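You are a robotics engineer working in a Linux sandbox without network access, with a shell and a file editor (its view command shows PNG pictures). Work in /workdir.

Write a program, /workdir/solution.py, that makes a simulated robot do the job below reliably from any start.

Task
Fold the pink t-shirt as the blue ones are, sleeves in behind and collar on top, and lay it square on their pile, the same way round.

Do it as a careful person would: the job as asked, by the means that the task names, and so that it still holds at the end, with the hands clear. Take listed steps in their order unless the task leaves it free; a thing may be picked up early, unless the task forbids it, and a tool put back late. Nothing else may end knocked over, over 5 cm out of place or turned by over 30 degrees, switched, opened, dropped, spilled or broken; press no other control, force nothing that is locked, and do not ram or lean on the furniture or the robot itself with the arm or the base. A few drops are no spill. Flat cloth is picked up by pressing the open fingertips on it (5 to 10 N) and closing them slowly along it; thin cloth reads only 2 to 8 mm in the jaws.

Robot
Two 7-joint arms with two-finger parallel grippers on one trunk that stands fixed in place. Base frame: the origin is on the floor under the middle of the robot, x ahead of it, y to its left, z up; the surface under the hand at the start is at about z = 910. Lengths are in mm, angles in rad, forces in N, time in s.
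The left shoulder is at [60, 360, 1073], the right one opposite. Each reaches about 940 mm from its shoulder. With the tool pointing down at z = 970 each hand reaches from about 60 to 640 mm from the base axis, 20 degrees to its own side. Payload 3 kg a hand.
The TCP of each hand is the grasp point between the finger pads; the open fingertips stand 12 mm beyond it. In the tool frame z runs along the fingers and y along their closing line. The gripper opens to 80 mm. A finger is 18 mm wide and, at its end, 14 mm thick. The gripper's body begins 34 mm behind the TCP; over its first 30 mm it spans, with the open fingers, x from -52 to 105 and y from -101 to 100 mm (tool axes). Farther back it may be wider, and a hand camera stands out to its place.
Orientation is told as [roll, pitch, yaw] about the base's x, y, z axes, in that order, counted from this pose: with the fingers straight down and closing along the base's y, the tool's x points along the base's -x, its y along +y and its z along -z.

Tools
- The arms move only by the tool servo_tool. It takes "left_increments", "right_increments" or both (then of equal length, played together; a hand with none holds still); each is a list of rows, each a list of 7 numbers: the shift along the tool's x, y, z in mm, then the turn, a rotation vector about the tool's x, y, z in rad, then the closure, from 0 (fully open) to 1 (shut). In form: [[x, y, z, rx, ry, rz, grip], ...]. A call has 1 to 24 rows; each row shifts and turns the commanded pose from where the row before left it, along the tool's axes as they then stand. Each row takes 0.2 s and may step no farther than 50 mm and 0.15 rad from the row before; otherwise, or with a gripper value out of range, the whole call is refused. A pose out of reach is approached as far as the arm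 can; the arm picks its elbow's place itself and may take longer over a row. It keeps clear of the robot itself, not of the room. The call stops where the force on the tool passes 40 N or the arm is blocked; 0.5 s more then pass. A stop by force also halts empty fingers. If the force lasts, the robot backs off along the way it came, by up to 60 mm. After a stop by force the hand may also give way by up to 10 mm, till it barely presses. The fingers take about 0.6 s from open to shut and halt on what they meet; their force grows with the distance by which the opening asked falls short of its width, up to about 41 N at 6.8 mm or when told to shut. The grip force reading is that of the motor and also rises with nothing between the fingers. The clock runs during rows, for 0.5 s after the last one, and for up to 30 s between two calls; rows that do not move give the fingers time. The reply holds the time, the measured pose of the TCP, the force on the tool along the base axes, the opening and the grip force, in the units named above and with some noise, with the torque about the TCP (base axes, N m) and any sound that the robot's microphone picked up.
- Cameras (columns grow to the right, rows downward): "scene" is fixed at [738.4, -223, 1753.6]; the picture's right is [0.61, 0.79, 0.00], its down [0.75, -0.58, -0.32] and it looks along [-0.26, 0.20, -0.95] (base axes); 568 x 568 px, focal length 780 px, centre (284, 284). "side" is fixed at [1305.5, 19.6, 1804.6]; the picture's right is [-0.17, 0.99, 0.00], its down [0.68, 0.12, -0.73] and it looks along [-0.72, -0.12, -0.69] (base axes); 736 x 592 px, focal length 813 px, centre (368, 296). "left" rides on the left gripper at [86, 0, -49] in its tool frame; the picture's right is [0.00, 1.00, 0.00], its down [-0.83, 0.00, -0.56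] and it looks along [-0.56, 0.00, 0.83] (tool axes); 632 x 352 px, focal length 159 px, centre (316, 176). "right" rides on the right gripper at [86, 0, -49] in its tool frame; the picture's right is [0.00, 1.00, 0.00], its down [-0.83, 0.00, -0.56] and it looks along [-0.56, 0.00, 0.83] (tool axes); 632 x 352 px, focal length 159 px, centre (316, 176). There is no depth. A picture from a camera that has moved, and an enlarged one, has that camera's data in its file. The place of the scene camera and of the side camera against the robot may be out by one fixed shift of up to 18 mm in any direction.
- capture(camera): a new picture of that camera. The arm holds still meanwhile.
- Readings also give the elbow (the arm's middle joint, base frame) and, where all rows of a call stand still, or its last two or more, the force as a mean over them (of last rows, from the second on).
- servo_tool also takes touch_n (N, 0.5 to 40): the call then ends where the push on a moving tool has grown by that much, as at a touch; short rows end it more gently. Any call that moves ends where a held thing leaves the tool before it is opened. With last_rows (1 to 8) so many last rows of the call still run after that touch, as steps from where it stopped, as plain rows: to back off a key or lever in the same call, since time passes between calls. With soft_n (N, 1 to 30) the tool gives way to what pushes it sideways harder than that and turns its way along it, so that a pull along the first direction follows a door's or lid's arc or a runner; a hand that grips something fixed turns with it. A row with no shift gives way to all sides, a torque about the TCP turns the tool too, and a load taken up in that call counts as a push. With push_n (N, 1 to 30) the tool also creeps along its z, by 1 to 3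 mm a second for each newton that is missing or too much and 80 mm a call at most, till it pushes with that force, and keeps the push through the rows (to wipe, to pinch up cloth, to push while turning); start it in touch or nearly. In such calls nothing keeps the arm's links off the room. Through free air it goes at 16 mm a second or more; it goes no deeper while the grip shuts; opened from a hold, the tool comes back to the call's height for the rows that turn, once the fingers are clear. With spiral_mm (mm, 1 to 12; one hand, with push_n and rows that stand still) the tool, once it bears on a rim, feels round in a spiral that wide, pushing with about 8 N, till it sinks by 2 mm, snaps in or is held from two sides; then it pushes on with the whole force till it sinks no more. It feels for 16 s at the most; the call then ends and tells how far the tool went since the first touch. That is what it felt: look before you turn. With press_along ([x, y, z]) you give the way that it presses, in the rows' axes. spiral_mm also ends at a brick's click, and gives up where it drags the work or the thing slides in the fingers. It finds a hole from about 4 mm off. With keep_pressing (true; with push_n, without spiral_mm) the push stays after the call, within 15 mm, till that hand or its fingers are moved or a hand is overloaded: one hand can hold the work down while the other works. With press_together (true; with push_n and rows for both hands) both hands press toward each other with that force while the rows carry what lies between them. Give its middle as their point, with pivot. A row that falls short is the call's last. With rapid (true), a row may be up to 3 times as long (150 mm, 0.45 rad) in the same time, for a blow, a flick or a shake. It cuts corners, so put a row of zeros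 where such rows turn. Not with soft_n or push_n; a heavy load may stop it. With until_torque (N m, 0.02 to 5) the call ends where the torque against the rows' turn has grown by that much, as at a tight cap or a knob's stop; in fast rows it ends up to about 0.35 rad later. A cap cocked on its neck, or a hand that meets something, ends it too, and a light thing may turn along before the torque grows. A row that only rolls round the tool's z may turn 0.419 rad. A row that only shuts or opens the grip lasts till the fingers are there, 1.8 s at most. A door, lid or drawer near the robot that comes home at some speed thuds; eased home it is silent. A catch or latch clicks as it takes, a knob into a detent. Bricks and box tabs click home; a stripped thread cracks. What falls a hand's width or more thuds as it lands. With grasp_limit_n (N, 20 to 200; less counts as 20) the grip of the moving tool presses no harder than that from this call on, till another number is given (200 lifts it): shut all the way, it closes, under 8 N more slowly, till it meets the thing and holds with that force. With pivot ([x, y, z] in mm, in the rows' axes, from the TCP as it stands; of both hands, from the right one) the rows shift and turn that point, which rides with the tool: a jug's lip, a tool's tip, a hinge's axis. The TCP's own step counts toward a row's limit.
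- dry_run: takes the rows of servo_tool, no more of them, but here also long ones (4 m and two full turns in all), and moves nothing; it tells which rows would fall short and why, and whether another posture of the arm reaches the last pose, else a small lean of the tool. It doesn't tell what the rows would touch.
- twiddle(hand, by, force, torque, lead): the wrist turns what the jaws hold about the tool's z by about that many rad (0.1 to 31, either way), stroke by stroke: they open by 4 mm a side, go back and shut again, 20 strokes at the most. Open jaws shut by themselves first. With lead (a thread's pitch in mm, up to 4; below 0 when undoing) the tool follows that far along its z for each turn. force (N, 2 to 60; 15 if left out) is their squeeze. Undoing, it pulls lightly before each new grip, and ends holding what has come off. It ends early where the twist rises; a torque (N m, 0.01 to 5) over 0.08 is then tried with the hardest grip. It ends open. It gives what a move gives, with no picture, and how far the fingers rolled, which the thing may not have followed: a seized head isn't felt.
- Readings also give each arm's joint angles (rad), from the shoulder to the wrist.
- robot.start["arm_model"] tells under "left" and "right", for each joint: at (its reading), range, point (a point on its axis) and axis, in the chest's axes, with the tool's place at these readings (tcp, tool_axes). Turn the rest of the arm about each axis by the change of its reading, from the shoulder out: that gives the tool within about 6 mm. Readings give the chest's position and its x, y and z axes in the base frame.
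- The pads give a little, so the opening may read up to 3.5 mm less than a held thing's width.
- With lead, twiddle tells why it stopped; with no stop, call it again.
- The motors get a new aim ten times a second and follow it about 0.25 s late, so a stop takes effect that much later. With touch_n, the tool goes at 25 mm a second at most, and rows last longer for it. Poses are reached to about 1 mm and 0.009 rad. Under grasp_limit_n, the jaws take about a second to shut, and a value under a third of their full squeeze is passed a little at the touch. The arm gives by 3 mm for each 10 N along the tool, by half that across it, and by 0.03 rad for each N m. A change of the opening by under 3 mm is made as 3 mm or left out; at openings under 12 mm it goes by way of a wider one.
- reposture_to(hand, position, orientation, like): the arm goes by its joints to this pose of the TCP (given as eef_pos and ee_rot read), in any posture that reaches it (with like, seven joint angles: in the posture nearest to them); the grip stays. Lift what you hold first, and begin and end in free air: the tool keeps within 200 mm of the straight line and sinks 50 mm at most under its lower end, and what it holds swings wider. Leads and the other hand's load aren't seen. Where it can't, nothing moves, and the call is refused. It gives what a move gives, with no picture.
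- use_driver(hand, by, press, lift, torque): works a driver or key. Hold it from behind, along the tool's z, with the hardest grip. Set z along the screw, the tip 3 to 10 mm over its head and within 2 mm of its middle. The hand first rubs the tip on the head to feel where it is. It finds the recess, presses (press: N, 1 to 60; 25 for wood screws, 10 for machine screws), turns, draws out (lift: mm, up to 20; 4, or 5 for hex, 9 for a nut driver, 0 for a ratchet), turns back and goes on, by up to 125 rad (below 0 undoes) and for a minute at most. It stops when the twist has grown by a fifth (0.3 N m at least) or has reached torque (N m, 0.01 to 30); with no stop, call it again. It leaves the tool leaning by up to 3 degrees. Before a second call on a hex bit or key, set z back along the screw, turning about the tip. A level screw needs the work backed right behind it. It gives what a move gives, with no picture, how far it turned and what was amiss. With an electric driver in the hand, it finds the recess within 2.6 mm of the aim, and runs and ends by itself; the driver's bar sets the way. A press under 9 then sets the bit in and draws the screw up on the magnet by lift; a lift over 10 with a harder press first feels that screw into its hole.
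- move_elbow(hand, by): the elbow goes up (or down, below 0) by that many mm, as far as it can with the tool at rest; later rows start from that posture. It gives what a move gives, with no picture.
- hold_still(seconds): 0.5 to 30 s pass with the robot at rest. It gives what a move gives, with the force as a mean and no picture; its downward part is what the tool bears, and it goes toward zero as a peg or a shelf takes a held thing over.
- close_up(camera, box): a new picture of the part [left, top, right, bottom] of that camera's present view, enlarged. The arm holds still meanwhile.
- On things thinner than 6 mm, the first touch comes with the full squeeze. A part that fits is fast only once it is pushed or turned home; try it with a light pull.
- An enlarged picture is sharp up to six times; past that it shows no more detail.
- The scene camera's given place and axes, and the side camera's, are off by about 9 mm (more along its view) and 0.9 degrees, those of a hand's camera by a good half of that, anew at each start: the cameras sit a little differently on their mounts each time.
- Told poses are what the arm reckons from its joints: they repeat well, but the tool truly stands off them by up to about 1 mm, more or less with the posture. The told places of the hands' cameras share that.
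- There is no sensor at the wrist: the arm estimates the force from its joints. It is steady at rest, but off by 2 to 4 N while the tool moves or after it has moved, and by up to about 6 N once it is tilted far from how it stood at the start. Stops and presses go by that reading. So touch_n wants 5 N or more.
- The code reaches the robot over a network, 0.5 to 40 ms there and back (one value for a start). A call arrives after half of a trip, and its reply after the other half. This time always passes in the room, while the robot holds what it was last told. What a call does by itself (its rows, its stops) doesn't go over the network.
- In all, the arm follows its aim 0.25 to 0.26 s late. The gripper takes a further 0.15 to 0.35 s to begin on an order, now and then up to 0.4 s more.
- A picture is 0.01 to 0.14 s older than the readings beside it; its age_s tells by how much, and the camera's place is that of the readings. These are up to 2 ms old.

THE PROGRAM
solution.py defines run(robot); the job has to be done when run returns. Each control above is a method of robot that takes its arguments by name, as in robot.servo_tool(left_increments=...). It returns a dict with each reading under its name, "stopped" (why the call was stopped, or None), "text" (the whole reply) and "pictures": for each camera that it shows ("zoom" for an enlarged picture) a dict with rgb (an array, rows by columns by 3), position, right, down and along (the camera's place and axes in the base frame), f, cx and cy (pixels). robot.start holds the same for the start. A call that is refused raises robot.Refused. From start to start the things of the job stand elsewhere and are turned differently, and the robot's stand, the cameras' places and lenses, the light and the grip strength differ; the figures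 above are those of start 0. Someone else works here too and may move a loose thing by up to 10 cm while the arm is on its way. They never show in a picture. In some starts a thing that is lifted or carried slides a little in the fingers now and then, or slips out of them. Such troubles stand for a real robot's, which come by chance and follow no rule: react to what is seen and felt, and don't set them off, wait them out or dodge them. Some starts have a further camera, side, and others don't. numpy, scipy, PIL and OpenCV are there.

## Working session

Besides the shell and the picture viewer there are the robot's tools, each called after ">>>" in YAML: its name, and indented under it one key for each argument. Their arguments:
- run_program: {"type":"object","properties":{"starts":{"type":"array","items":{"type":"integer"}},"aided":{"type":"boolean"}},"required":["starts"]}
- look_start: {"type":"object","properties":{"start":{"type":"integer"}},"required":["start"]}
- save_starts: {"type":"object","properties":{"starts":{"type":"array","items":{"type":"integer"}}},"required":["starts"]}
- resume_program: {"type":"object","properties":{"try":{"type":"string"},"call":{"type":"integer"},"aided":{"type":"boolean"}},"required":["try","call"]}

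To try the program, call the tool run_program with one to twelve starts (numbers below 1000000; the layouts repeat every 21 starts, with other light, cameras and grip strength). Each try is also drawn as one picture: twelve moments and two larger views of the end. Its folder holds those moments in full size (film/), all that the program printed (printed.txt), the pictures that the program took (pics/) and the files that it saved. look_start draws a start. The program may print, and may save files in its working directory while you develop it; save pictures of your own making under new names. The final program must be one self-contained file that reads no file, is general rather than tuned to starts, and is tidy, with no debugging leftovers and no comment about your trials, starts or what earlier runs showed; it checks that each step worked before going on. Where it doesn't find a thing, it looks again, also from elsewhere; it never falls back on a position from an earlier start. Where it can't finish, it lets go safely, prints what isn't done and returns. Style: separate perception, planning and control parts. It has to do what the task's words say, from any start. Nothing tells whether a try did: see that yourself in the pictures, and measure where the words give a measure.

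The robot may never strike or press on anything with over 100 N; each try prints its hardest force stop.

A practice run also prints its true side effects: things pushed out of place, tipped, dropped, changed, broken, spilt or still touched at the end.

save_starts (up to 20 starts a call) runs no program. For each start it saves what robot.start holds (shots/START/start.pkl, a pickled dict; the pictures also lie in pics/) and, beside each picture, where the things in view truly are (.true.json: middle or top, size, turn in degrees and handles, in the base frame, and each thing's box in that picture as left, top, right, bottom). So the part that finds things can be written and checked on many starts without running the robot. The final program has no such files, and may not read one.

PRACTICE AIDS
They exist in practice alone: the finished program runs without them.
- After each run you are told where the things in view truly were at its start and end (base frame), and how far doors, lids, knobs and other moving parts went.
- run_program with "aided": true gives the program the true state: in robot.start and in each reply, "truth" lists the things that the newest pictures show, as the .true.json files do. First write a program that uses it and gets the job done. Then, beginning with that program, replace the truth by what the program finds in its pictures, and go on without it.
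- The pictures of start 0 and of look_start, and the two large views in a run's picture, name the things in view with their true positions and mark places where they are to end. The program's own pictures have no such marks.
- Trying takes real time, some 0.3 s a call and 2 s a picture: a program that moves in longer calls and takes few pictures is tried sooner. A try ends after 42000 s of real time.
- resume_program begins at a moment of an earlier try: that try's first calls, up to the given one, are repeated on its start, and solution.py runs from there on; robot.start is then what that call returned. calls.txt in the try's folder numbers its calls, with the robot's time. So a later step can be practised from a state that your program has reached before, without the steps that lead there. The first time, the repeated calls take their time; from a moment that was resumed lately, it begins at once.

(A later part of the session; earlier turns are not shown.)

```bash
cd /workdir && cat build.sh && wc -l src/*.py && cat src/0_head.py src/1_perception.py
```

```text
#!/bin/sh
# build.sh final | dev | var
cd /workdir; cat src/[0-9]_*.py > solution.py
[ "$1" != final ] && cat dev/hook.py >> solution.py
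[ "$1" = var ] && cat dev/var.py >> solution.py
python3 -m py_compile solution.py
  132 src/0_head.py
  519 src/1_perception.py
  290 src/2_planning.py
  119 src/3_control.py
  394 src/4_job.py
 1454 total
"""Fold the pink t-shirt as the blue ones are and lay it on their pile.

The heap is opened by a sleeve, laid out from its shoulders and then from its
hem, so that it lies flat on its face. Both sides are folded in, the hem is
folded up to the shoulders, and the packet is turned over onto the pile.
Every step is checked in a top view from a hand camera.

Lengths are in mm and angles in rad, in the base frame. Places on the shirt
are (along, across): from the back of the neck toward the hem, and to the left.
"""
import itertools
from dataclasses import dataclass

import cv2
import numpy as np
from scipy import ndimage
from scipy.optimize import least_squares
from scipy.spatial.transform import Rotation

HANDS = ("left", "right")
SIDE = {"left": 1, "right": -1}
OTHER = {"left": "right", "right": "left"}
UP = np.array([0.0, 0.0, 1.0])
NOMINAL_TABLE = 910.0

SHIRT_LENGTH = 417.0
NECK_TIP = 16.0
SLEEVE_OUT = 178.0
HALF_SHIRT = np.array([(0, 0), (-4, 25), (-NECK_TIP, 50), (-1, 75), (20, 130), (43, 180), (82, 243), (168, 203),
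                       (162, 160), (SHIRT_LENGTH, 158)], float)
SHIRT = np.vstack([HALF_SHIRT, HALF_SHIRT[:0:-1] * [1, -1]])


class Setback(Exception):
    """A step did not work; the shirt has to be looked at afresh."""


class GiveUp(Exception):
    """The job cannot be finished."""


# ---------------------------------------------------------------- geometry

def unit(vector):
    return np.asarray(vector, float) / np.linalg.norm(vector)


def direction(angle):
    return np.array([np.cos(angle), np.sin(angle)])


def angle_of(vector):
    return np.arctan2(vector[1], vector[0])


def wrap(angle):
    return (angle + np.pi) % (2 * np.pi) - np.pi


def left_of(vector):
    return np.stack([-vector[..., 1], vector[..., 0]], -1)


def distance(a, b):
    return np.linalg.norm(np.asarray(a) - b, axis=-1)


def at_height(point, z):
    return np.array([point[0], point[1], z], float)


def rotation(vector):
    return cv2.Rodrigues(np.array(vector, float))[0]


def resample(polygon, step):
    """Evenly spaced points round a closed polygon."""
    closed = np.vstack([polygon, polygon[:1]])
    run = np.r_[0, np.cumsum(distance(closed[1:], closed[:-1]))]
    marks = np.arange(0, run[-1], step)
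    return np.column_stack([np.interp(marks, run, closed[:, k]) for k in (0, 1)])


@dataclass
class Frame:
    """A place and a heading on the table."""
    origin: np.ndarray
    heading: float

    @property
    def axes(self):
        ahead = direction(self.heading)
        return np.array([ahead, left_of(ahead)])

    def at(self, along, across=0.0):
        return self.world([along, across])

    def world(self, points):
        return self.origin + np.asarray(points, float) @ self.axes

    def local(self, points):
        return (np.asarray(points, float) - self.origin) @ self.axes.T


def orientation(roll, pitch, yaw):
    return Rotation.from_euler("xyz", [roll, pitch, yaw]).as_matrix() @ np.diag([-1.0, 1.0, -1.0])


def tool(camera_side, tilt=0.0):
    """Fingers down, camera toward the given heading; a tilt swings the tips that way."""
    return orientation(0, tilt, camera_side - np.pi)


def camera_side(axes):
    """Heading of the camera side of a tool that points roughly down."""
    hinge = np.cross(axes[:, 2], -UP)
    size = np.linalg.norm(hinge)
    if size > 1e-9:
        axes = rotation(hinge / size * np.arctan2(size, -axes[2, 2])) @ axes
    return angle_of(axes[:, 0])


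def blend(hand, first, last, share):
    """An orientation between two others, turning the way that the wrist allows."""
    middle = -0.9 * SIDE[hand]
    yaws = [middle + wrap(camera_side(axes) - np.pi - middle) for axes in (first, last)]
    leans = [Rotation.from_matrix(axes @ orientation(0, 0, yaw).T).as_rotvec()
             for axes, yaw in zip((first, last), yaws)]
    lean = leans[0] + (leans[1] - leans[0]) * share
    return rotation(lean) @ orientation(0, 0, yaws[0] + (yaws[1] - yaws[0]) * share)


# -------------------------------------------------------------- perception

MAP_CORNER = np.array([1150.0, 600.0])
MAP_SHAPE = (980, 1450)
TABLE_GREY = 80.0


def to_pixels(points, step=1):
    """Column and row of table points in a top view."""
    return ((MAP_CORNER - np.asarray(points, float)) / step)[..., ::-1]


def to_table(pixels, step=1):
    return MAP_CORNER - np.asarray(pixels, float)[..., ::-1] * step


def sample(image, points):
    """Values of a top view at table points."""
    pixels = np.moveaxis(to_pixels(points)[..., ::-1], -1, 0)
    return ndimage.map_coordinates(image, pixels, output=float, order=1)


class Picture:
    """A hand camera's picture; mount is that camera's shift and turn on its hand."""

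    def __init__(self, hand, data, mount):
        self.hand, self.rgb, self.mount = hand, data["rgb"], mount
        self.told_origin = np.array(data["position"], float)
        self.told_axes = np.array([data["right"], data["down"], data["along"]], float).T
        self.lens = np.array([[data["f"], 0, data["cx"] - 0.5], [0, data["f"], data["cy"] - 0.5], [0, 0, 1]])

    @property
    def origin(self):
        return self.told_origin + self.told_axes @ self.mount[:3]

    def homography(self, z):
        """From points of the level plane at height z to pixels."""
        axes = self.told_axes @ rotation(self.mount[3:])
        return self.lens @ axes.T @ np.column_stack([[1, 0, 0], [0, 1, 0], UP * z - self.origin])

    def project(self, points, z):
        return cv2.perspectiveTransform(np.array([points], float), self.homography(z))[0]

    def cast(self, pixels, z):
        return cv2.perspectiveTransform(np.array([pixels], float), np.linalg.inv(self.homography(z)))[0]

    def from_above(self, z, step=1, rows=1.0):
        """The top view of the plane at height z, and where this picture covers it."""
        warp = self.homography(z) @ np.array([[0, -step, MAP_CORNER[0]], [-step, 0, MAP_CORNER[1]], [0, 0, 1]])
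        size = (MAP_SHAPE[1] // step, MAP_SHAPE[0] // step)
        usable = np.zeros(self.rgb.shape[:2], np.uint8)
        usable[2:int(len(usable) * rows) - 2, 2:-2] = 1
        image = cv2.warpPerspective(self.rgb, warp, size, flags=cv2.WARP_INVERSE_MAP | cv2.INTER_LINEAR)
        seen = cv2.warpPerspective(usable, warp, size, flags=cv2.WARP_INVERSE_MAP | cv2.INTER_NEAREST)
        depth = warp[2, 0] * np.arange(size[0]) + warp[2, 1] * np.arange(size[1])[:, None] + warp[2, 2]
        return image, (seen > 0) & (depth > 20)


def table_colour(picture):
    """The colour that the bare table has in a wide picture."""
    image, seen = picture.from_above(NOMINAL_TABLE, step=10)
    colours = image[seen] + 3.0
    places = to_table(np.argwhere(seen)[:, ::-1], 10)
    bare = (colours.max(1) < np.minimum(1.6 * colours.min(1), 200)) & (places[:, 0] > 400) & (places[:, 1] < 200)
    logs = np.log(colours[bare] if bare.sum() > 50 else picture.rgb.reshape(-1, 3) + 3.0)
    level = logs.mean(1, keepdims=True)
    return np.exp(np.median(logs - level, 0) + np.median(level))


def top_view(pictures, z, colour=None):
    """One top view from a wide picture and enlarged parts of it, with the table's colour made a neutral grey."""
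    wide, seen = pictures[0].from_above(z)
    view = (wide * seen[..., None]).astype(np.float32)
    for picture in pictures[1:]:
        part, seen = picture.from_above(z)
        ours, theirs = part[seen].astype(float), wide[seen].astype(float)
        fair = (np.maximum(ours, theirs).max(1) < 245) & (theirs.min(1) > 10)
        if fair.any():
            view[seen] = ours * theirs[fair].sum(0) / ours[fair].sum(0)
    colour = table_colour(pictures[0]) if colour is None else colour
    return view * (TABLE_GREY / colour).astype(np.float32)


def table_texture(picture, z):
    """The fine pattern of the bare table in a coarse top view, and where it is trustworthy."""
    image, seen = picture.from_above(z, step=2, rows=0.72)
    image = image.astype(np.float32) + 4
    smooth = cv2.GaussianBlur(image, (0, 0), 2)
    places = to_table(np.dstack(np.meshgrid(np.arange(seen.shape[1]), np.arange(seen.shape[0]))), 2)
    seen &= distance(places, picture.origin[:2]) < 1.3 * (picture.origin[2] - z)
    seen &= (smooth.max(2) < 1.5 * smooth.min(2)) & (smooth.max(2) < 240) & (places[..., 0] > 330)
    grey = np.log(image.mean(2))
    pattern = cv2.GaussianBlur(grey, (0, 0), 1) - cv2.GaussianBlur(grey, (0, 0), 5)
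    return pattern, ndimage.minimum_filter(seen, 25)


def match_texture(first, second, search, radius=12):
    """Pairs of table points at which two top views show the same pattern."""
    span = radius + search
    both = np.pad((first[1] & second[1])[span:-span, span:-span], span).astype(np.uint8)
    spots = cv2.goodFeaturesToTrack(first[0], 40, 0.01, 14, mask=both, blockSize=15)
    pairs = []
    for column, row in [] if spots is None else spots[:, 0].astype(int):
        patch = first[0][row - radius:row + radius + 1, column - radius:column + radius + 1]
        area = second[0][row - span:row + span + 1, column - span:column + span + 1]
        score = cv2.matchTemplate(area, patch, cv2.TM_CCOEFF_NORMED).astype(float)
        peak = np.array(np.unravel_index(score.argmax(), score.shape))
        if score.max() < 0.7 or peak.min() == 0 or peak.max() == 2 * search:
            continue
        near = score[peak[0] - 1:peak[0] + 2, peak[1] - 1:peak[1] + 2]
        slope = np.array([near[2, 1] - near[0, 1], near[1, 2] - near[1, 0]]) / 2
        mixed = (near[2, 2] + near[0, 0] - near[0, 2] - near[2, 0]) / 4
        bend = np.array([[np.diff(near[:, 1], 2)[0], mixed], [mixed, np.diff(near[1], 2)[0]]])
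        if np.linalg.eigvalsh(bend)[1] < -0.02:
            shift = peak - search - np.linalg.solve(bend, slope)
            pairs.append(to_table([(column, row), (column + shift[1], row + shift[0])], 2))
    return np.array(pairs)


def calibrate(pictures):
    """Both cameras' mounts and the table's height, such that all pictures agree on the table."""
    spread = np.array([5, 5, 5, 0.008, 0.008, 0.008])

    def apply(guess):
        mounts = {"left": guess[:6] * spread, "right": guess[6:12] * spread}
        for picture in pictures:
            picture.mount = mounts[picture.hand]
        return mounts, NOMINAL_TABLE + 5 * guess[12]

    def misfit(guess, links):
        z = apply(guess)[1]
        return np.concatenate([(a.cast(in_a, z) - b.cast(in_b, z)).ravel() for a, in_a, b, in_b in links] + [guess])

    best = np.zeros(13)
    for search, tolerance in ((12, 3.0), (4, 1.0), (4, 1.0)):
        table = apply(best)[1]
        textures = [(picture, table_texture(picture, table)) for picture in pictures]
        links = []
        for (a, first), (b, second) in itertools.combinations(textures, 2):
            pairs = match_texture(first, second, search)
            if len(pairs):
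                links.append((a, a.project(pairs[:, 0], table), b, b.project(pairs[:, 1], table)))
        best = least_squares(misfit, best, loss="cauchy", f_scale=tolerance, args=(links,)).x
    return apply(best)


def hues(view):
    """Logarithms of red and of blue against green."""
    red, green, blue = np.moveaxis(np.log(cv2.GaussianBlur(view, (0, 0), 1) + 4), -1, 0)
    return red - green, blue - green


def largest_patch(mask, least_area):
    """The largest connected part of a mask with its holes filled, or None."""
    mask = cv2.morphologyEx(mask.astype(np.uint8), cv2.MORPH_OPEN, np.ones((3, 3)))
    contours = cv2.findContours(mask, cv2.RETR_EXTERNAL, cv2.CHAIN_APPROX_NONE)[0]
    contour = max(contours, key=cv2.contourArea, default=None)
    if contour is None or cv2.contourArea(contour) < least_area:
        return None
    return cv2.drawContours(np.zeros_like(mask), [contour], 0, 1, cv2.FILLED)


def pink_pixels(view):
    red, blue = hues(view)
    return (0.4 * red + blue > 0.24) & (red > 0.06) & (blue > 0.08)


def blue_pixels(view):
    red, blue = hues(view)
    return (blue - red > 0.42) & (red < -0.15)


def yellow_pixels(view):
    red, blue = hues(view)
    return (blue < -0.5) & (red < 0.35) & (red > -0.05)


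def cardboard_pixels(view):
    red, blue = hues(view)
    tan = ndimage.uniform_filter((red - blue > 0.2) & (blue < -0.1) & (blue > -0.4), 9, output=float) > 0.6
    return ndimage.maximum_filter(ndimage.minimum_filter(tan, 41), 41)


class Cloth:
    """A garment in a top view: its outline, anticlockwise in steps of 1 mm, and what lies along it."""

    def __init__(self, view, mask):
        self.view, self.mask = view, mask
        self.area = float(mask.sum())
        self.depth = cv2.distanceTransform(mask, cv2.DIST_L2, 5) - cv2.distanceTransform(1 - mask, cv2.DIST_L2, 5)
        self.centre = to_table(np.argwhere(mask).mean(0)[::-1])
        contour = cv2.findContours(mask, cv2.RETR_EXTERNAL, cv2.CHAIN_APPROX_NONE)[0][0][:, 0]
        outline = resample(ndimage.gaussian_filter1d(to_table(contour), 1.5, axis=0, mode="wrap"), 1.0)
        if (left_of(outline) * np.roll(outline, -1, 0)).sum() < 0:
            outline = outline[::-1]
        self.outline = outline
        smooth = ndimage.gaussian_filter1d(outline, 4, axis=0, mode="wrap")
        tangent = np.roll(smooth, -3, 0) - np.roll(smooth, 3, 0)
        self.inward = left_of(tangent) / np.linalg.norm(tangent, axis=1, keepdims=True)
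        before, after = outline - np.roll(outline, 12, 0), np.roll(outline, -12, 0) - outline
        self.turn = np.arctan2((left_of(before) * after).sum(1), (before * after).sum(1))
        peaks = self.turn == ndimage.maximum_filter1d(self.turn, 25, mode="wrap")
        self.corners = np.flatnonzero(peaks & (self.turn > 0.55))
        grey = np.log(view.sum(2) + 10)
        band = sample(grey, smooth[:, None] + self.inward[:, None] * np.arange(26)[:, None])
        band = ndimage.gaussian_filter(band, (4, 0.8), mode=("wrap", "nearest"))
        self.stitch = (np.minimum(band[:, 3:17], band[:, 11:25]) - band[:, 7:21]).max(1)

    def point(self, index):
        return self.outline[index % len(self.outline)]

    def nearest(self, point):
        return int(distance(self.outline, point).argmin())

    def outward(self, index, span=12):
        return -left_of(unit(self.point(index + span) - self.point(index - span)))

    def flower(self):
        """Where the yellow heart of the print shows, or None."""
        heart = np.argwhere(yellow_pixels(self.view) & (self.depth > -30))
        return to_table(heart.mean(0)[::-1]) if len(heart) > 150 else None

    def is_still_at(self, point, view):
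        """Whether a new view shows the cloth round a point as this one does."""
        near = point + np.array(list(itertools.product(range(-48, 49, 4), repeat=2)))
        depth = sample(self.depth, near)
        pink = sample(pink_pixels(view).astype(np.uint8), near) > 0.5
        inside, outside = pink[depth > 8], pink[depth < -20]
        return inside.sum() >= 0.5 * len(inside) and outside.sum() <= 0.5 * len(outside)

    def stitched_runs(self, gap):
        """Stretches of the outline with a seam just inside, as arrays of indices."""
        marked = self.stitch > 0.03
        marked = ndimage.minimum_filter1d(ndimage.maximum_filter1d(marked, gap, mode="wrap"), gap, mode="wrap")
        start = int(marked.argmin())
        labels, count = ndimage.label(np.roll(marked, -start))
        return [(np.flatnonzero(labels == k) + start) % len(marked) for k in range(1, count + 1)]


def find_cloth(view, pixels):
    mask = largest_patch(pixels(view), 6000)
    return None if mask is None else Cloth(view, mask)


def find_collar(cloth):
    """The shirt's frame and the outline index at the back of the neck, or None."""
    count, found = len(cloth.outline), []
    for first, last in itertools.permutations(cloth.corners, 2):
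        length = (last - first) % count
        a, b = cloth.point(first), cloth.point(last)
        if not (85 < length < 135 and 80 < distance(a, b) < 120):
            continue
        frame = Frame((a + b) / 2, angle_of(left_of(b - a)))
        arc = frame.local(cloth.point(np.arange(first, first + length)))
        depth = arc[:, 0].max()
        hollow = np.abs(arc[:, 0] - depth * (1 - (2 * arc[:, 1] / distance(a, b)) ** 2)).mean()
        shoulders = frame.local(cloth.point(np.array([first - 45, last + 45])))
        seam = cloth.stitch[np.arange(first + 15, first + length - 15) % count]
        if (4 < depth < 32 and hollow < 3.5 and np.median(seam) > 0.02 and shoulders[:, 0].min() > 5
                and np.abs(shoulders[:, 1]).min() > 58):
            middle = (first + length // 2) % count
            found.append((hollow, Frame(frame.at(NECK_TIP), frame.heading), middle))
    return min(found, key=lambda item: item[0])[1:] if found else None


def find_hem(cloth):
    """Outline indices of the hem's right and left corner, seen from the collar, or None."""
    count = len(cloth.outline)
    for run in sorted(cloth.stitched_runs(25), key=len, reverse=True):
        for trim in range(0, len(run) - 200, 10):
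            for part in (run[trim:], run[:len(run) - trim], run[trim // 2:len(run) - trim // 2]):
                a, b = cloth.outline[part[[15, -15]]]
                frame = Frame((a + b) / 2, angle_of(-left_of(b - a)))
                if np.ptp(frame.local(cloth.outline[part[15:-15]])[:, 0]) > 28:
                    continue
                around = np.arange(part[0] - 70, part[0] + len(part) + 70) % count
                local = frame.local(cloth.outline[around])
                right, left = (local @ [1, -1]).argmax(), (local @ [1, 1]).argmax()
                width = local[left, 1] - local[right, 1]
                if 265 < width < 345 and (cloth.stitch[around[right:left]] > 0.03).mean() > 0.75:
                    return around[right], around[left]
    return None


def has_open_shoulders(cloth, collar):
    frame, neck = collar
    return np.abs(frame.local(cloth.point(np.array([neck - 160, neck + 160])))[:, 1]).min() > 120


def find_cuffs(cloth):
    """The nearer corner of each short stitched edge, with how much that edge looks like a sleeve's end (0 to 1)."""
    count, cuffs = len(cloth.outline), {}
    for first, last in itertools.permutations(cloth.corners, 2):
        if not 50 < (last - first) % count < 115:
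            continue
        edge = np.arange(first + 8, first + (last - first) % count - 8) % count
        points = cloth.outline[edge]
        bow = np.abs((points - points[0]) @ left_of(unit(points[-1] - points[0]))).max()
        quality = (cloth.stitch[edge] > 0.04).mean() * np.exp(-bow / 12) * min(cloth.turn[[first, last]].min(), 1.0)
        nearer = min((first, last), key=lambda corner: cloth.point(corner)[0])
        cuffs[nearer] = max(cuffs.get(nearer, 0.0), quality)
    return cuffs


def rank_corners(cloth):
    """Corners to open the shirt by: those of sleeves first, then those that stick out."""
    cuffs = find_cuffs(cloth)
    return sorted(cloth.corners, reverse=True, key=lambda corner: (
        4 * cuffs.get(corner, 0.0) + cloth.turn[corner] / 2 + distance(cloth.point(corner), cloth.centre) / 200))


def edge_offsets(cloth, frame, stations):
    """How far the cloth reaches to the left and to the right of a frame's axis at each station."""
    across = np.arange(-330, 331.0)
    grid = np.dstack(np.meshgrid(stations, across, indexing="ij"))
    covered = sample(cloth.mask, frame.world(grid)) > 0.5
    return {hand: np.where(covered, side * across, -np.inf).max(1) for hand, side in SIDE.items()}


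def end_offsets(cloth, frame, stations):
    """Where the cloth begins and ends along a frame's axis at each station across it."""
    along = np.arange(-200, 560.0)
    grid = np.dstack(np.meshgrid(along, stations))
    covered = sample(cloth.mask, frame.world(grid)) > 0.5
    return np.where(covered, along, np.inf).min(1), np.where(covered, along, -np.inf).max(1)


def align_to_sides(cloth, frame, first, last):
    """The frame moved onto the line midway between the cloth's sides."""
    stations = np.linspace(first, last, 20)
    for _ in range(2):
        edges = edge_offsets(cloth, frame, stations)
        if not np.isfinite(edges["left"]).all():
            break
        slope, offset = np.polyfit(stations, (edges["left"] - edges["right"]) / 2, 1)
        frame = Frame(frame.at(0, offset), frame.heading + np.arctan(slope))
    return frame


class ShirtFit:
    """The outline of a flat shirt fitted to the cloth, and by how much each part of the cloth misses it."""

    PARTS = {"collar": [(0, 0), (-4, 25), (-11, 48), (-1, 75), (9, 100), (20, 130)],
             "side": [(along, 159) for along in range(200, 361, 32)],
             "corner": [(392, 157), (410, 149), (414, 130)],
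             "hem": [(SHIRT_LENGTH, across) for across in (20, 60, 100)]}

    def __init__(self, cloth):
        marks = {name: np.vstack([points, np.array(points) * [1, -1]]) for name, points in self.PARTS.items()}
        inner = np.array([point for point in itertools.product(range(0, 420, 20), range(-240, 241, 20))
                          if cv2.pointPolygonTest(SHIRT.astype(np.float32), point, False) > 0])
        rough = max((Frame(cloth.centre - inner[:, 0].mean() * direction(heading), heading)
                     for heading in np.arange(-np.pi, np.pi, 0.1)),
                    key=lambda frame: sample(cloth.mask, frame.world(inner)).sum())
        every = np.vstack(list(marks.values()))
        best = least_squares(lambda guess: sample(cloth.depth, Frame(guess[:2], guess[2] / 200).world(every)),
                             [*rough.origin, 200 * rough.heading], loss="cauchy", f_scale=6).x
        self.frame = Frame(best[:2], best[2] / 200)
        self.misses = {name: np.abs(sample(cloth.depth, self.frame.world(points))).max() for name, points in marks.items()}
        self.sleeve_reach = min(reach.max() for reach in edge_offsets(cloth, self.frame, np.arange(70, 150, 10)).values())

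    @property
    def body_is_flat(self):
        return self.misses["side"] < 14 and self.misses["corner"] < 23 and self.misses["hem"] < 14

    @property
    def is_flat(self):
        return self.body_is_flat and self.misses["collar"] < 14 and self.sleeve_reach > SLEEVE_OUT


def follow_collar(cloth, frame):
    """The shirt's frame, brought to where its collar now is, or None if the shirt is out of shape."""
    collar = find_collar(cloth)
    if collar is None:
        return frame if abs(frame.local(cloth.outline)[:, 0].min() + NECK_TIP) < 15 else None
    neck = collar[0]
    if abs(wrap(neck.heading - frame.heading)) > 0.25:
        return None
    if distance(neck.origin, frame.origin) > 25:
        return Frame(neck.origin, frame.heading)
    return Frame(neck.origin, angle_of(frame.at(SHIRT_LENGTH) - neck.origin))


def far_corners(cloth, frame):
    """Outline indices of the cloth's right and left corner at the far end of a frame."""
    local = frame.local(cloth.outline)
    return int((local @ [1, -0.8]).argmax()), int((local @ [1, 0.8]).argmax())


def near_corners(cloth, frame):
    """The same at the near end, left corner first."""
    return far_corners(cloth, Frame(frame.origin, frame.heading + np.pi))


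def is_strip(cloth, frame):
    """Whether the shirt lies at its full length with both sides folded in."""
    reach = np.array(list(edge_offsets(cloth, frame, np.arange(50, 391, 10)).values()))
    hem = end_offsets(cloth, frame, [-50, 0, 50])[1]
    return reach.min() > 55 and reach.max() < 114 and np.abs(hem - SHIRT_LENGTH).max() < 28


@dataclass
class Packet:
    """A folded shirt; its frame is at its middle, and its print is given in that frame."""
    frame: Frame
    length: float
    width: float
    flower: np.ndarray = None

    def corners(self):
        return self.frame.world(np.array([(1, 1), (-1, 1), (-1, -1), (1, -1)]) * [self.length, self.width] / 2)

    def beyond(self, points):
        """How far points lie outside the packet's rectangle."""
        return (np.abs(self.frame.local(points)) - [self.length / 2, self.width / 2]).max(-1)

    def is_under(self, cloth):
        return min(self.beyond(cloth.centre), self.beyond(cloth.outline).min()) < -15


def measure_packet(cloth, heading):
    frame = align_to_sides(cloth, Frame(cloth.centre, heading), -75, 60)
    edges = edge_offsets(cloth, frame, np.linspace(-75, 60, 12))
    along = frame.local(cloth.outline)[:, 0]
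    middle = Frame(frame.at((along.max() + along.min()) / 2), frame.heading)
    flower = cloth.flower()
    return Packet(middle, np.ptp(along), float(np.median(edges["left"] + edges["right"])),
                  None if flower is None else middle.local(flower))


def find_pile(view):
    """The top shirt of the pile, heading for its collar. Its print lies toward the fold."""
    cloth = find_cloth(view, blue_pixels)
    flower = None if cloth is None else cloth.flower()
    if flower is None:
        return None
    box = cv2.boxPoints(cv2.minAreaRect(cloth.outline.astype(np.float32)))
    axis = max(np.roll(box, 1, 0) - box, key=lambda side: unit(side) @ (cloth.centre - flower))
    return measure_packet(cloth, angle_of(axis))


def moved_pile(view, pile):
    """The pile at its new place, if a view in which its print shows says that it was moved; else None."""
    seen = find_pile(view)
    if seen is None:
        return None
    flower = seen.frame.world(seen.flower)
    if distance(flower, pile.frame.world(pile.flower)) < 15:
        return None
    origin = Frame(flower, seen.frame.heading).world(-pile.flower)
    return Packet(Frame(origin, seen.frame.heading), pile.length, pile.width, pile.flower)


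def is_foldable(cloth, packet):
    """Whether the half-folded shirt is square enough to go on the pile."""
    return (185 < packet.length < 242 and 155 < packet.width < 218 and packet.beyond(cloth.outline).max() < 24
            and cloth.area > 0.82 * packet.length * packet.width)


def creased_share(cloth, packet):
    """The part of a packet's plain top, below the collar, that lies in narrow dark valleys."""
    plain = ndimage.minimum_filter(pink_pixels(cloth.view) & (cloth.depth > 8), 13)
    shade = cv2.GaussianBlur(np.log(cloth.view[..., 0] + 10), (0, 0), 1.5)
    spots = to_table(np.argwhere(plain)[:, ::-1])
    spots = spots[packet.frame.local(spots)[:, 0] < packet.length / 2 - 80]
    banks = [np.minimum(sample(shade, spots + 6 * direction(angle)), sample(shade, spots - 6 * direction(angle)))
             for angle in np.arange(4) * np.pi / 4]
    return np.mean(np.max(banks, 0) - sample(shade, spots) > 0.08)


def packet_faults(cloth, pile):
    """What is wrong with the shirt as it lies on the pile."""
    packet = measure_packet(cloth, pile.frame.heading)
    corners = pile.frame.local(packet.corners()) - pile.frame.local(pile.corners())
    wanted_flower = [pile.flower[0] + (packet.length - pile.length) / 2, pile.flower[1]]
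    checks = {"its size is not that of the others": max(abs(packet.length - pile.length), abs(packet.width - pile.width - 3)) > 24,
              "it is not square on the pile": np.abs(corners).max() > 25,
              "a part sticks out": packet.beyond(cloth.outline).max() > 15,
              "it is not folded square": cloth.area < 0.85 * packet.length * packet.width,
              "its collar is not on top in the middle": packet.flower is None or distance(packet.flower, wanted_flower) > 28,
              "it is creased": creased_share(cloth, packet) > 0.025}
    return [fault for fault, found in checks.items() if found]


def pile_height(pictures, table):
    """Height of the print on the pile, from where several pictures see its yellow heart."""
    rays = []
    for picture in pictures:
        view = top_view([picture], table + 40)
        pile = largest_patch(blue_pixels(view), 20000)
        heart = None if pile is None else largest_patch(yellow_pixels(view) & (pile > 0), 250)
        if heart is not None:
            spot = at_height(to_table(np.argwhere(heart).mean(0)[::-1]), table + 40)
            rays.append((spot, (spot - picture.origin) / (spot[2] - picture.origin[2])))
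    if len(rays) < 2:
        return None
    spots, slopes = np.array(rays).transpose(1, 0, 2)
    rises = np.arange(-30.0, 70.0)
    points = spots[:, :2] + rises[:, None, None] * slopes[:, :2]
    scatter = distance(points, np.median(points, axis=1, keepdims=True)).sum(1)
    return table + 40 + rises[scatter.argmin()]


def find_table_edge(view, pile):
    """The table's near edge, as a frame that heads onto the table. It has a bright trim."""
    grey = np.log(view.min(2) + 10)
    nearest = min(pile.corners(), key=lambda corner: corner[0])
    along = np.arange(-140.0, 40.0)
    grid = np.dstack(np.meshgrid(along, np.arange(-600.0, -60.0, 10), indexing="ij"))
    best = (0.35, Frame(nearest, 0.0))
    for heading in np.arange(-0.12, 0.121, 0.01):
        frame = Frame(nearest, heading)
        strip = sample(grey, frame.world(grid))
        contrast = np.percentile(strip[:-12] - strip[12:], 40, axis=1)
        if contrast.max() > best[0]:
            best = (contrast.max(), Frame(frame.at(along[contrast.argmax()] + 5), heading))
    return best[1]
```

```bash
cd /workdir && cat src/2_planning.py
```

```text
# ---------------------------------------------------------------- planning

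SHOULDERS = {hand: np.array([60.0, 360.0 * side, 1073.0]) for hand, side in SIDE.items()}
UPPER_ARM, FOREARM, WRIST_OFFSET, WRIST_TO_TCP = 326.6, 392.8, 88.0, 207.0
CAMERA_ON_TOOL = np.array([86.0, 0.0, -49.0])
FINGERTIP = 12.0
HOVER = 80.0
TILTS = sorted(np.arange(-0.36, 0.61, 0.03), key=abs)
CLOSE_TILTS = {"left": -0.25, "right": -0.16}  # keep the wrists apart when the hands work side by side
PILE_TILTS = {"left": -0.14, "right": -0.2}

HEAP_AREA, OPEN_AREA = 36000.0, 95000.0
HEM_HOLD = 370.0  # where along the shirt a side is taken near the hem
HEM_FOLD, SLEEVE_FOLD = 86.0, 84.0  # the side folds' distance from the middle
SLEEVE_PULL = 20.0  # a sleeve is drawn this far toward the collar, which straightens the side
WIDEST = 98.0  # what lies farther from the middle is a bulge
BRUSH_HEIGHT = 13.0
HEM_LANDING = 54.0  # the fingers bring the hem this near to the collar's tips
FOLD_CREEP = 17.0  # pinching the fold makes the collar's half longer by this
FOLD_FLOP = 42.0  # the pinched fold falls this far from the fingers


@dataclass
class Pose:
    """A goal for a hand; what is left out stays as it is."""
    position: np.ndarray = None
    axes: np.ndarray = None
    grip: float = None


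def posture(hand, position, axes):
    """How far the wrist is from the shoulder at this pose, and how far the last joint is turned."""
    fingers = axes[:, 2]
    flange = position - WRIST_TO_TCP * fingers - SHOULDERS[hand]
    forearm = flange
    for _ in range(4):
        offset = unit(forearm - (forearm @ fingers) * fingers)
        wrist = flange - WRIST_OFFSET * offset
        span = np.linalg.norm(wrist)
        bend = np.arccos(np.clip((FOREARM ** 2 + span ** 2 - UPPER_ARM ** 2) / (2 * FOREARM * span), -1, 1))
        slope = np.arcsin(wrist[2] / span) - bend + 0.212
        forearm = at_height(unit(wrist[:2]) * np.cos(slope), np.sin(slope))
    return span, SIDE[hand] * np.arctan2(np.cross(offset, axes[:, 0]) @ fingers, -offset @ axes[:, 0])


def in_reach(hand, position, axes):
    span, roll = posture(hand, position, axes)
    return 215 < span < 705 and abs(wrap(roll + 0.8)) < 2.45


def can_pinch(hand, point, axes, surface):
    position = at_height(point, surface + FINGERTIP)
    return in_reach(hand, position, axes) and in_reach(hand, position - HOVER * axes[:, 2], axes)


def reaching_out(hand, position, axes, span=685):
    """The pose with the fingers swung away from the shoulder, or toward it, as far as the reach demands."""
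    hinge = np.cross(unit(at_height(position - SHOULDERS[hand], 0)), UP) * np.sign(posture(hand, position, axes)[0] - 400)
    for swing in np.arange(0, 1.2, 0.03):
        swung = rotation(hinge * swing) @ axes
        if 218 < posture(hand, position, swung)[0] < span:
            break
    return Pose(position, swung)


def plan_pinch(hand, point, closing, surface, camera=None, lean=0.0, onward=()):
    """A pose to pinch at a point, closing about along a heading, or None if it or an onward point is out of reach."""
    options = []
    for turn, flip in itertools.product((0, 0.25, -0.25, 0.5, -0.5), (1, -1)):
        side = closing + turn + flip * np.pi / 2
        if camera is None or np.cos(side - camera) > -0.2:
            options += [(abs(tilt - lean) + 0.5 * abs(turn) - 0.1 * np.cos(side), side, tilt) for tilt in TILTS]
    for _, side, tilt in sorted(options):
        if all(can_pinch(hand, spot, tool(side, tilt), surface) for spot in (point, *onward)):
            return Pose(at_height(point, surface + FINGERTIP), tool(side, tilt))
    return None


def plan_close_pinches(points, closing, surface, roll=0.0):
    """Poses for two hands side by side, cameras outward and wrists leaning apart, or None. A roll lowers the far finger."""
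    line = points["left"] - points["right"]
    for rolled in (roll, roll / 2, 0.0):
        lean, options = rotation(at_height(left_of(direction(closing)), 0) * rolled), []
        for turn in (0, 0.15, -0.15, 0.3, -0.3, 0.45, -0.45):
            sides = {hand: closing + turn + side * np.pi / 2 for hand, side in SIDE.items()}
            gap = line @ direction(sides["left"])
            choices = [[(tilt, axes) for tilt in TILTS for axes in [lean @ tool(sides[hand], tilt)]
                        if can_pinch(hand, points[hand], axes, surface)] for hand in HANDS]
            for (left, left_axes), (right, right_axes) in itertools.product(*choices):
                wrists = gap - 280 * (left + right)
                if gap > 112 and wrists > 232:
                    cost = left ** 2 + 1.5 * right ** 2 + turn ** 2 + max(0.0, 254 - wrists) / 150
                    options.append((cost, left_axes, right_axes))
        if options:
            best = min(options, key=lambda option: option[0])[1:]
            return {hand: Pose(at_height(points[hand], surface + FINGERTIP + 4), axes) for hand, axes in zip(HANDS, best)}
    return None


def plan_lookout(hand, point, height):
    """A pose that puts the hand's camera as nearly above a point as the arm allows."""
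    axes = tool(0, 0.55)
    camera = at_height(point, height)
    camera[0] = max(camera[0], 500)
    while posture(hand, camera - axes @ CAMERA_ON_TOOL, axes)[0] > 685:
        camera[:2] += 10 * unit(SHOULDERS[hand][:2] - camera[:2])
    return Pose(camera - axes @ CAMERA_ON_TOOL, axes, 0.0)


def parking(hand):
    return Pose(np.array([430.0, 430.0 * SIDE[hand] - 90, 1250.0]), tool(SIDE[hand] * np.pi / 2), 0.6)


def plan_arc(start, end, rise):
    """Points of half an ellipse from one place over to another."""
    turns = np.linspace(0, np.pi, 11)[1:]
    return [start + (end - start) * (1 - np.cos(turn)) / 2 + UP * rise * np.sin(turn) for turn in turns]


def plan_swing(hand, start, goal, rise):
    """Poses along such an arc, turning evenly."""
    arc = plan_arc(start.position, goal.position, rise)
    return [reaching_out(hand, point, blend(hand, start.axes, goal.axes, k / len(arc))) for k, point in enumerate(arc, 1)]


def is_near(pose, pinch):
    """Whether cloth taken at a pinch still lies on the table enough to be put back."""
    shift = pose.position - pinch.position
    return shift[2] < 200 and np.linalg.norm(shift[:2]) < 400


class Room:
    """The free part of the table."""

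    def __init__(self, edge, pile, cardboard):
        self.edge, self.pile, self.cardboard = edge, pile, cardboard
        taken = cv2.fillConvexPoly(np.zeros(MAP_SHAPE, np.uint8), to_pixels(pile.corners()).astype(np.int32), 1)
        from_pile = cv2.distanceTransform(1 - taken, cv2.DIST_L2, 5)
        from_cardboard = cv2.distanceTransform((~cardboard).astype(np.uint8), cv2.DIST_L2, 5)
        self.space = np.minimum(from_pile - 35, from_cardboard)
        self.left_limit = pile.corners()[:, 1].max()

    def clearance(self, points, overhang=0.0):
        points = np.asarray(points, float).reshape(-1, 2)
        on_table = np.minimum(self.edge.local(points)[:, 0] + overhang, self.left_limit - points[:, 1])
        return np.minimum(on_table, sample(self.space, points))

    def is_free(self, spot):
        """Whether the fingers can press on the table at a spot."""
        return self.pile.beyond(spot) > 40 and self.edge.local(spot)[0] > 5 and spot[1] < self.left_limit

    def suits(self, frame):
        """Whether a flat shirt can be folded where it lies."""
        hem = {hand: frame.at(SHIRT_LENGTH - 15, 69 * side) for hand, side in SIDE.items()}
        return (abs(wrap(frame.heading - 0.4)) < 0.4 and self.clearance(frame.world(SHIRT[[0, 9, 10]]), 25).min() > 0
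                and plan_close_pinches(hem, frame.heading, NOMINAL_TABLE) is not None)

    def work_place(self):
        """Where the shirt is best laid out: clear of everything and within both hands' reach."""
        rim = resample(SHIRT, 25)
        needs = [("left", (410, 70), 775), ("right", (410, -70), 775), ("left", (20, 70), 770),
                 ("left", (400, 140), 830), ("right", (400, -140), 830)]
        places = []
        for heading, ahead, y in itertools.product(np.arange(0.2, 0.71, 0.05), range(24, 200, 6), range(-450, 60, 10)):
            frame = Frame(self.edge.at(ahead, y - self.edge.origin[1]), heading)
            cramped = sum(weight * max(0.0, 14 - self.clearance(frame.world(rim), overhang).min())
                          for weight, overhang in ((4, 14), (1.5, 0)))
            far = max(distance(frame.world(place), SHOULDERS[hand][:2]) - reach for hand, place, reach in needs)
            places.append((cramped + max(2.5 * far, far, -30) + 200 * abs(heading - 0.42) + 0.05 * abs(y + 150), frame))
        return min(places, key=lambda place: place[0])[1]


def plan_spreading(cloth, done, room, place):
    """The next step toward a flat shirt after the steps done: its name, and where on the outline to take the cloth.

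    Laying the shirt from one end smooths the other end; hanging it from a side opens the folds along that side.
    """
    fit, hem, collar, corners = ShirtFit(cloth), find_hem(cloth), find_collar(cloth), rank_corners(cloth)
    last, is_open = done[-1] if done else None, cloth.area > OPEN_AREA
    was_laid = last in ("shoulders", "hem")
    if room.pile.is_under(cloth):
        return "hang", corners
    if was_laid and is_open and cloth.flower() is not None:
        left_sleeve = int((place.local(cloth.outline) @ [-0.4, 1]).argmax())
        return "hang", [left_sleeve] + corners
    if not was_laid or cloth.area > 0.9 * OPEN_AREA:
        from_collar = collar and has_open_shoulders(cloth, collar)
        hem_first = last == "shoulders" or not from_collar or (fit.body_is_flat and done[-2:] != ["hem"] * 2)
        if is_open and hem_first and (hem or was_laid) and done[-3:] != ["hem"] * 3:
            return "hem", hem or far_corners(cloth, place)
        if from_collar:
            return "shoulders", (collar[1] - 135, collar[1] + 135)
        if hem and last != "hem":
            return "hem", hem
    if cloth.area < HEAP_AREA and done[-2:] != ["pull"] * 2:
        return "pull", corners
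    ends = near_corners(cloth, place)
    shows_cuff = SLEEVE_FIRST and last != "hang" and max(find_cuffs(cloth).values(), default=0.0) > 0.68
    is_wide = np.ptp(place.local(cloth.outline[list(ends)])[:, 1]) > 210
    if is_wide and not shows_cuff and done[-3:] != ["side"] * 3:
        return "side", ends
    return "hang", corners


def plan_draw(hand, place, surface):
    """Poses that lay a shirt, hanging from one hand, across the work place toward that hand's side."""
    first, last = {"left": (-110, 190), "right": (170, -260)}[hand]
    return [reaching_out(hand, at_height(place.at(170, across), surface + rise), tool(place.heading + np.pi))
            for across, rise in ((first, 500), (last, 25))]


def plan_pull(cloth, corner, room, surface):
    """Hand, pinch and goal for dragging a corner out of a heap onto free table, or None."""
    tip = cloth.point(corner)
    outward = cloth.outward(corner, 20)
    spot = tip - 22 * outward
    away = angle_of(tip - cloth.centre)
    goals = [(abs(room.edge.local(goal)[0] - 190) + 2 * (355 - length), goal)
             for length in (355, 300, 245) for turn in np.arange(-0.9, 0.91, 0.1)
             for goal in [cloth.centre + length * direction(away + turn)]
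             if distance(goal, tip) > 90 and room.clearance(np.linspace(spot, goal, 12)[3:]).min() > 25]
    for hand in sorted(HANDS, key=lambda hand: distance(spot, SHOULDERS[hand][:2])):
        pinch = plan_pinch(hand, spot, angle_of(outward), surface)
        for _, goal in sorted(goals, key=lambda item: item[0]) if pinch else []:
            turn = np.clip(wrap(angle_of(goal - spot) - angle_of(outward)), -0.9, 0.9)
            axes = tool(camera_side(pinch.axes) + turn)
            if can_pinch(hand, goal, axes, surface):
                return hand, pinch, Pose(at_height(goal, surface), axes)
    return None


def plan_side_fold(cloth, frame, side):
    """What one side of the face-down shirt needs next, as a name and the point on its outline, or None."""
    stations = np.arange(30.0, 401.0, 5)
    edges = edge_offsets(cloth, frame, stations)
    reach = edges[side]
    at_hem = stations == HEM_HOLD
    if reach[at_hem][0] > 122:
        return "hem", frame.at(HEM_HOLD, SIDE[side] * reach[at_hem][0])
    local = frame.local(cloth.outline) * [1, SIDE[side]]
    if reach[stations < 190].max() > 125:
        along, across = local[np.where(local[:, 0] < 190, local @ [-0.35, 1], -np.inf).argmax()]
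        return "sleeve", frame.at(along + 8, SIDE[side] * across)
    excess = np.minimum(reach - WIDEST, reach + edges[OTHER[side]] - 2 * WIDEST + 2)
    if excess.max() > 0:
        bulge = np.clip(np.average(stations, weights=np.maximum(excess - excess.max() + 6, 0)), 60, 385)
        return "bulge", frame.at(bulge, SIDE[side] * reach[np.abs(stations - bulge) < 45].max())
    return None


def plan_side_pinch(side, spot, closing, surface, goal):
    """The hand and pose that do best at a side of the shirt: upright, and closing along the given heading."""
    options = [(hand, plan_pinch(hand, spot, closing, surface, onward=[goal])) for hand in (side, OTHER[side])]
    return min((option for option in options if option[1]), default=None,
               key=lambda option: round(option[1].axes[2, 2] - 0.3 * abs(option[1].axes[:2, 1] @ direction(closing)), 2))


def plan_fetch(cloth, index, hand, room, surface):
    """Hand, pinch and goal for dragging a part of the outline to where the given hand gets at it."""
    wanted = cloth.point(index)
    toward = unit(np.array([380.0, 300.0 * SIDE[hand]]) - wanted)
    length = np.clip(1.15 * (distance(wanted, SHOULDERS[hand][:2]) - 750), 60, 260)
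    leading = max((1, -1), key=lambda way: cloth.point(index + 50 * way) @ toward)
    for offset, helper in itertools.product(range(50, 500, 30), (OTHER[hand], hand)):
        outward = cloth.outward(index + leading * offset)
        spot = cloth.point(index + leading * offset) - 12 * outward
        pinch = plan_pinch(helper, spot, angle_of(outward), surface)
        if pinch and room.is_free(spot) and room.is_free(spot + length * toward):
            return helper, pinch, reaching_out(helper, at_height(spot + length * toward, surface), pinch.axes)
    return None


class Carry:
    """Poses for two hands that hold an edge of the cloth stretched across a frame."""

    def __init__(self, pinches, frame, width=None, tilts=CLOSE_TILTS):
        line = (pinches["left"].position - pinches["right"].position)[:2]
        self.frame, self.width = frame, width or np.linalg.norm(line)
        turn = frame.heading - (angle_of(line) - np.pi / 2)
        if self.width < 200:
            self.axes = {hand: tool(frame.heading + side * np.pi / 2, tilts[hand]) for hand, side in SIDE.items()}
        else:
            self.axes = {hand: tool(camera_side(pose.axes) + turn) for hand, pose in pinches.items()}

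    def through(self, *stations):
        """Goals for both hands, from pairs of the distance along the frame and the height."""
        return {hand: [reaching_out(hand, at_height(self.frame.at(along, side * self.width / 2), z), self.axes[hand])
                       for along, z in stations] for hand, side in SIDE.items()}
```

```bash
cd /workdir && cat src/3_control.py
```

```text
# ----------------------------------------------------------------- control

PINCH_PUSH = 7.0


class Arms:
    """Moves, pinches and pictures."""

    def __init__(self, robot):
        self.robot = robot
        self.state = robot.start
        self.grip = {hand: 0.0 for hand in HANDS}
        self.mounts = {hand: np.zeros(6) for hand in HANDS}
        self.pinched = {}

    def pose(self, hand):
        position = np.array(self.state[hand + "_eef_pos"], float)
        return Pose(position, orientation(*self.state[hand + "_ee_rot"]), self.grip[hand])

    def holds(self, hand):
        return self.grip[hand] > 0.9 and self.state[hand + "_width"] > 0.8

    def picture(self, hand, box=None):
        if box is None:
            data = self.robot.capture(camera=hand)["pictures"][hand]
        else:
            data = self.robot.close_up(camera=hand, box=[int(edge) for edge in box])["pictures"]["zoom"]
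        return Picture(hand, data, self.mounts[hand])

    def follow(self, tracks, **options):
        """Run through one pose a row for each hand."""
        for first in range(0, max(map(len, tracks.values())), 24):
            rows = {}
            for hand, track in tracks.items():
                part = track[first:first + 24]
                rows[hand + "_increments"] = [
                    [*map(float, before.axes.T @ (after.position - before.position)),
                     *map(float, Rotation.from_matrix(before.axes.T @ after.axes).as_rotvec()), float(after.grip)]
                    for before, after in zip([self.pose(hand)] + part, part)]
                self.grip[hand] = part[-1].grip
            try:
                self.state = self.robot.servo_tool(**rows, **options)
            except self.robot.Refused as reason:
                raise Setback(f"a move was refused: {reason}") from None
            if self.state["stopped"]:
                raise Setback(f"a move was stopped: {self.state['stopped']}")
            if any(distance(self.pose(hand).position, track[first:first + 24][-1].position) > 35 for hand, track in tracks.items()):
                raise Setback("a move fell short")

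    def move(self, goals, step=45.0, **options):
        """Move the hands together, in straight lines through their goals, by at most step a row."""
        turn_step = 0.13
        if step > 45:
            turn_step, options = min(0.4, step / 300), dict(options, rapid=True)
        routes = {hand: route if isinstance(route, list) else [route] for hand, route in goals.items()}
        tracks = {hand: [self.pose(hand)] for hand in routes}
        for stage in zip(*routes.values()):
            legs, count = {}, 1
            for hand, goal in zip(routes, stage):
                start = tracks[hand][-1]
                end = Pose(**{name: getattr(start, name) if value is None else value for name, value in vars(goal).items()})
                turns = [blend(hand, start.axes, end.axes, share) for share in np.linspace(0, 1, 5)]
                turn = 4 * max(Rotation.from_matrix(a.T @ b).magnitude() for a, b in zip(turns, turns[1:]))
                count = max(count, int(np.ceil(max(distance(start.position, end.position) / step, turn / turn_step))))
                legs[hand] = start, end
            for hand, (start, end) in legs.items():
                tracks[hand] += [Pose(start.position + (end.position - start.position) * share,
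                                      blend(hand, start.axes, end.axes, share),
                                      start.grip + (end.grip - start.grip) * share)
                                 for share in np.arange(1, count + 1) / count]
        self.follow({hand: track[1:] for hand, track in tracks.items()}, **options)

    def carry(self, goals, step=45.0):
        """Move with cloth in the fingers, and check that it is still there."""
        self.move(goals, step)
        if not all(self.holds(hand) for hand in goals):
            raise Setback("the cloth slipped out of the fingers")

    def hover(self, pinches, opening):
        """Bring the open hands over their pinches from above; an idle hand gets out of the way."""
        grip = 1 - opening / 80
        above = {hand: Pose(pose.position - HOVER * pose.axes[:, 2], pose.axes, grip) for hand, pose in pinches.items()}
        routes = {hand: [parking(hand)] * 2 for hand in HANDS}
        for hand, pose in above.items():
            aside = [0, 50 * SIDE[hand] * (len(pinches) - 1), 70]
            routes[hand] = [reaching_out(hand, pose.position + aside, pose.axes), pose]
        self.move(routes, step=90)

    def pinch(self, pinches, drift):
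        """From the hover, press the open fingertips on the cloth and close them while the hands drift."""
        self.pinched = {}
        self.move({hand: Pose(pose.position + 8 * UP, pose.axes) for hand, pose in pinches.items()}, step=25)
        self.follow({hand: [self.pose(hand)] * 3 for hand in pinches}, push_n=PINCH_PUSH)
        try:
            self.follow({hand: self.closing(hand, 8, drift) for hand in pinches}, push_n=PINCH_PUSH)
        except Setback:
            # Cloth that buckles between the fingers can pass for a lost grip and end the call.
            self.follow({hand: self.closing(hand, 1, (0.0, 0.0)) for hand in pinches}, push_n=PINCH_PUSH)
        self.pinched = {hand: self.pose(hand) for hand in pinches}
        if not all(self.holds(hand) for hand in pinches):
            raise Setback("the fingers closed on nothing")

    def closing(self, hand, rows, drift):
        """A track that shuts the fingers over so many rows. A hair of motion keeps each row to its usual length."""
        now = self.pose(hand)
        return [Pose(now.position + at_height(drift, 0) * min(1, k / rows) + 0.8 * (k % 2) * now.axes[:, 0],
                     now.axes, now.grip + (1 - now.grip) * min(1, (k + 1) / rows)) for k in range(rows + 3)]

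    def release(self, hands, sweep=(0.0, 0.0)):
        """Open the fingers, brush the edge that they held flat by the sweep, and rise."""
        routes, self.pinched = {}, {}
        for hand in hands:
            now = self.pose(hand)
            wobble = [Pose(now.position + 0.8 * k * now.axes[:, 0], grip=0.6) for k in (1, 0, 1, 0)]
            swept = now.position + at_height(sweep, 0.1 * np.linalg.norm(sweep))
            way = ((now.position + swept) / 2, swept, swept - 45 * now.axes[:, 2], swept - 45 * now.axes[:, 2] + 45 * UP)
            routes[hand] = wobble + [reaching_out(hand, point, now.axes, 703) for point in way]
        if routes:
            self.move(routes)
```

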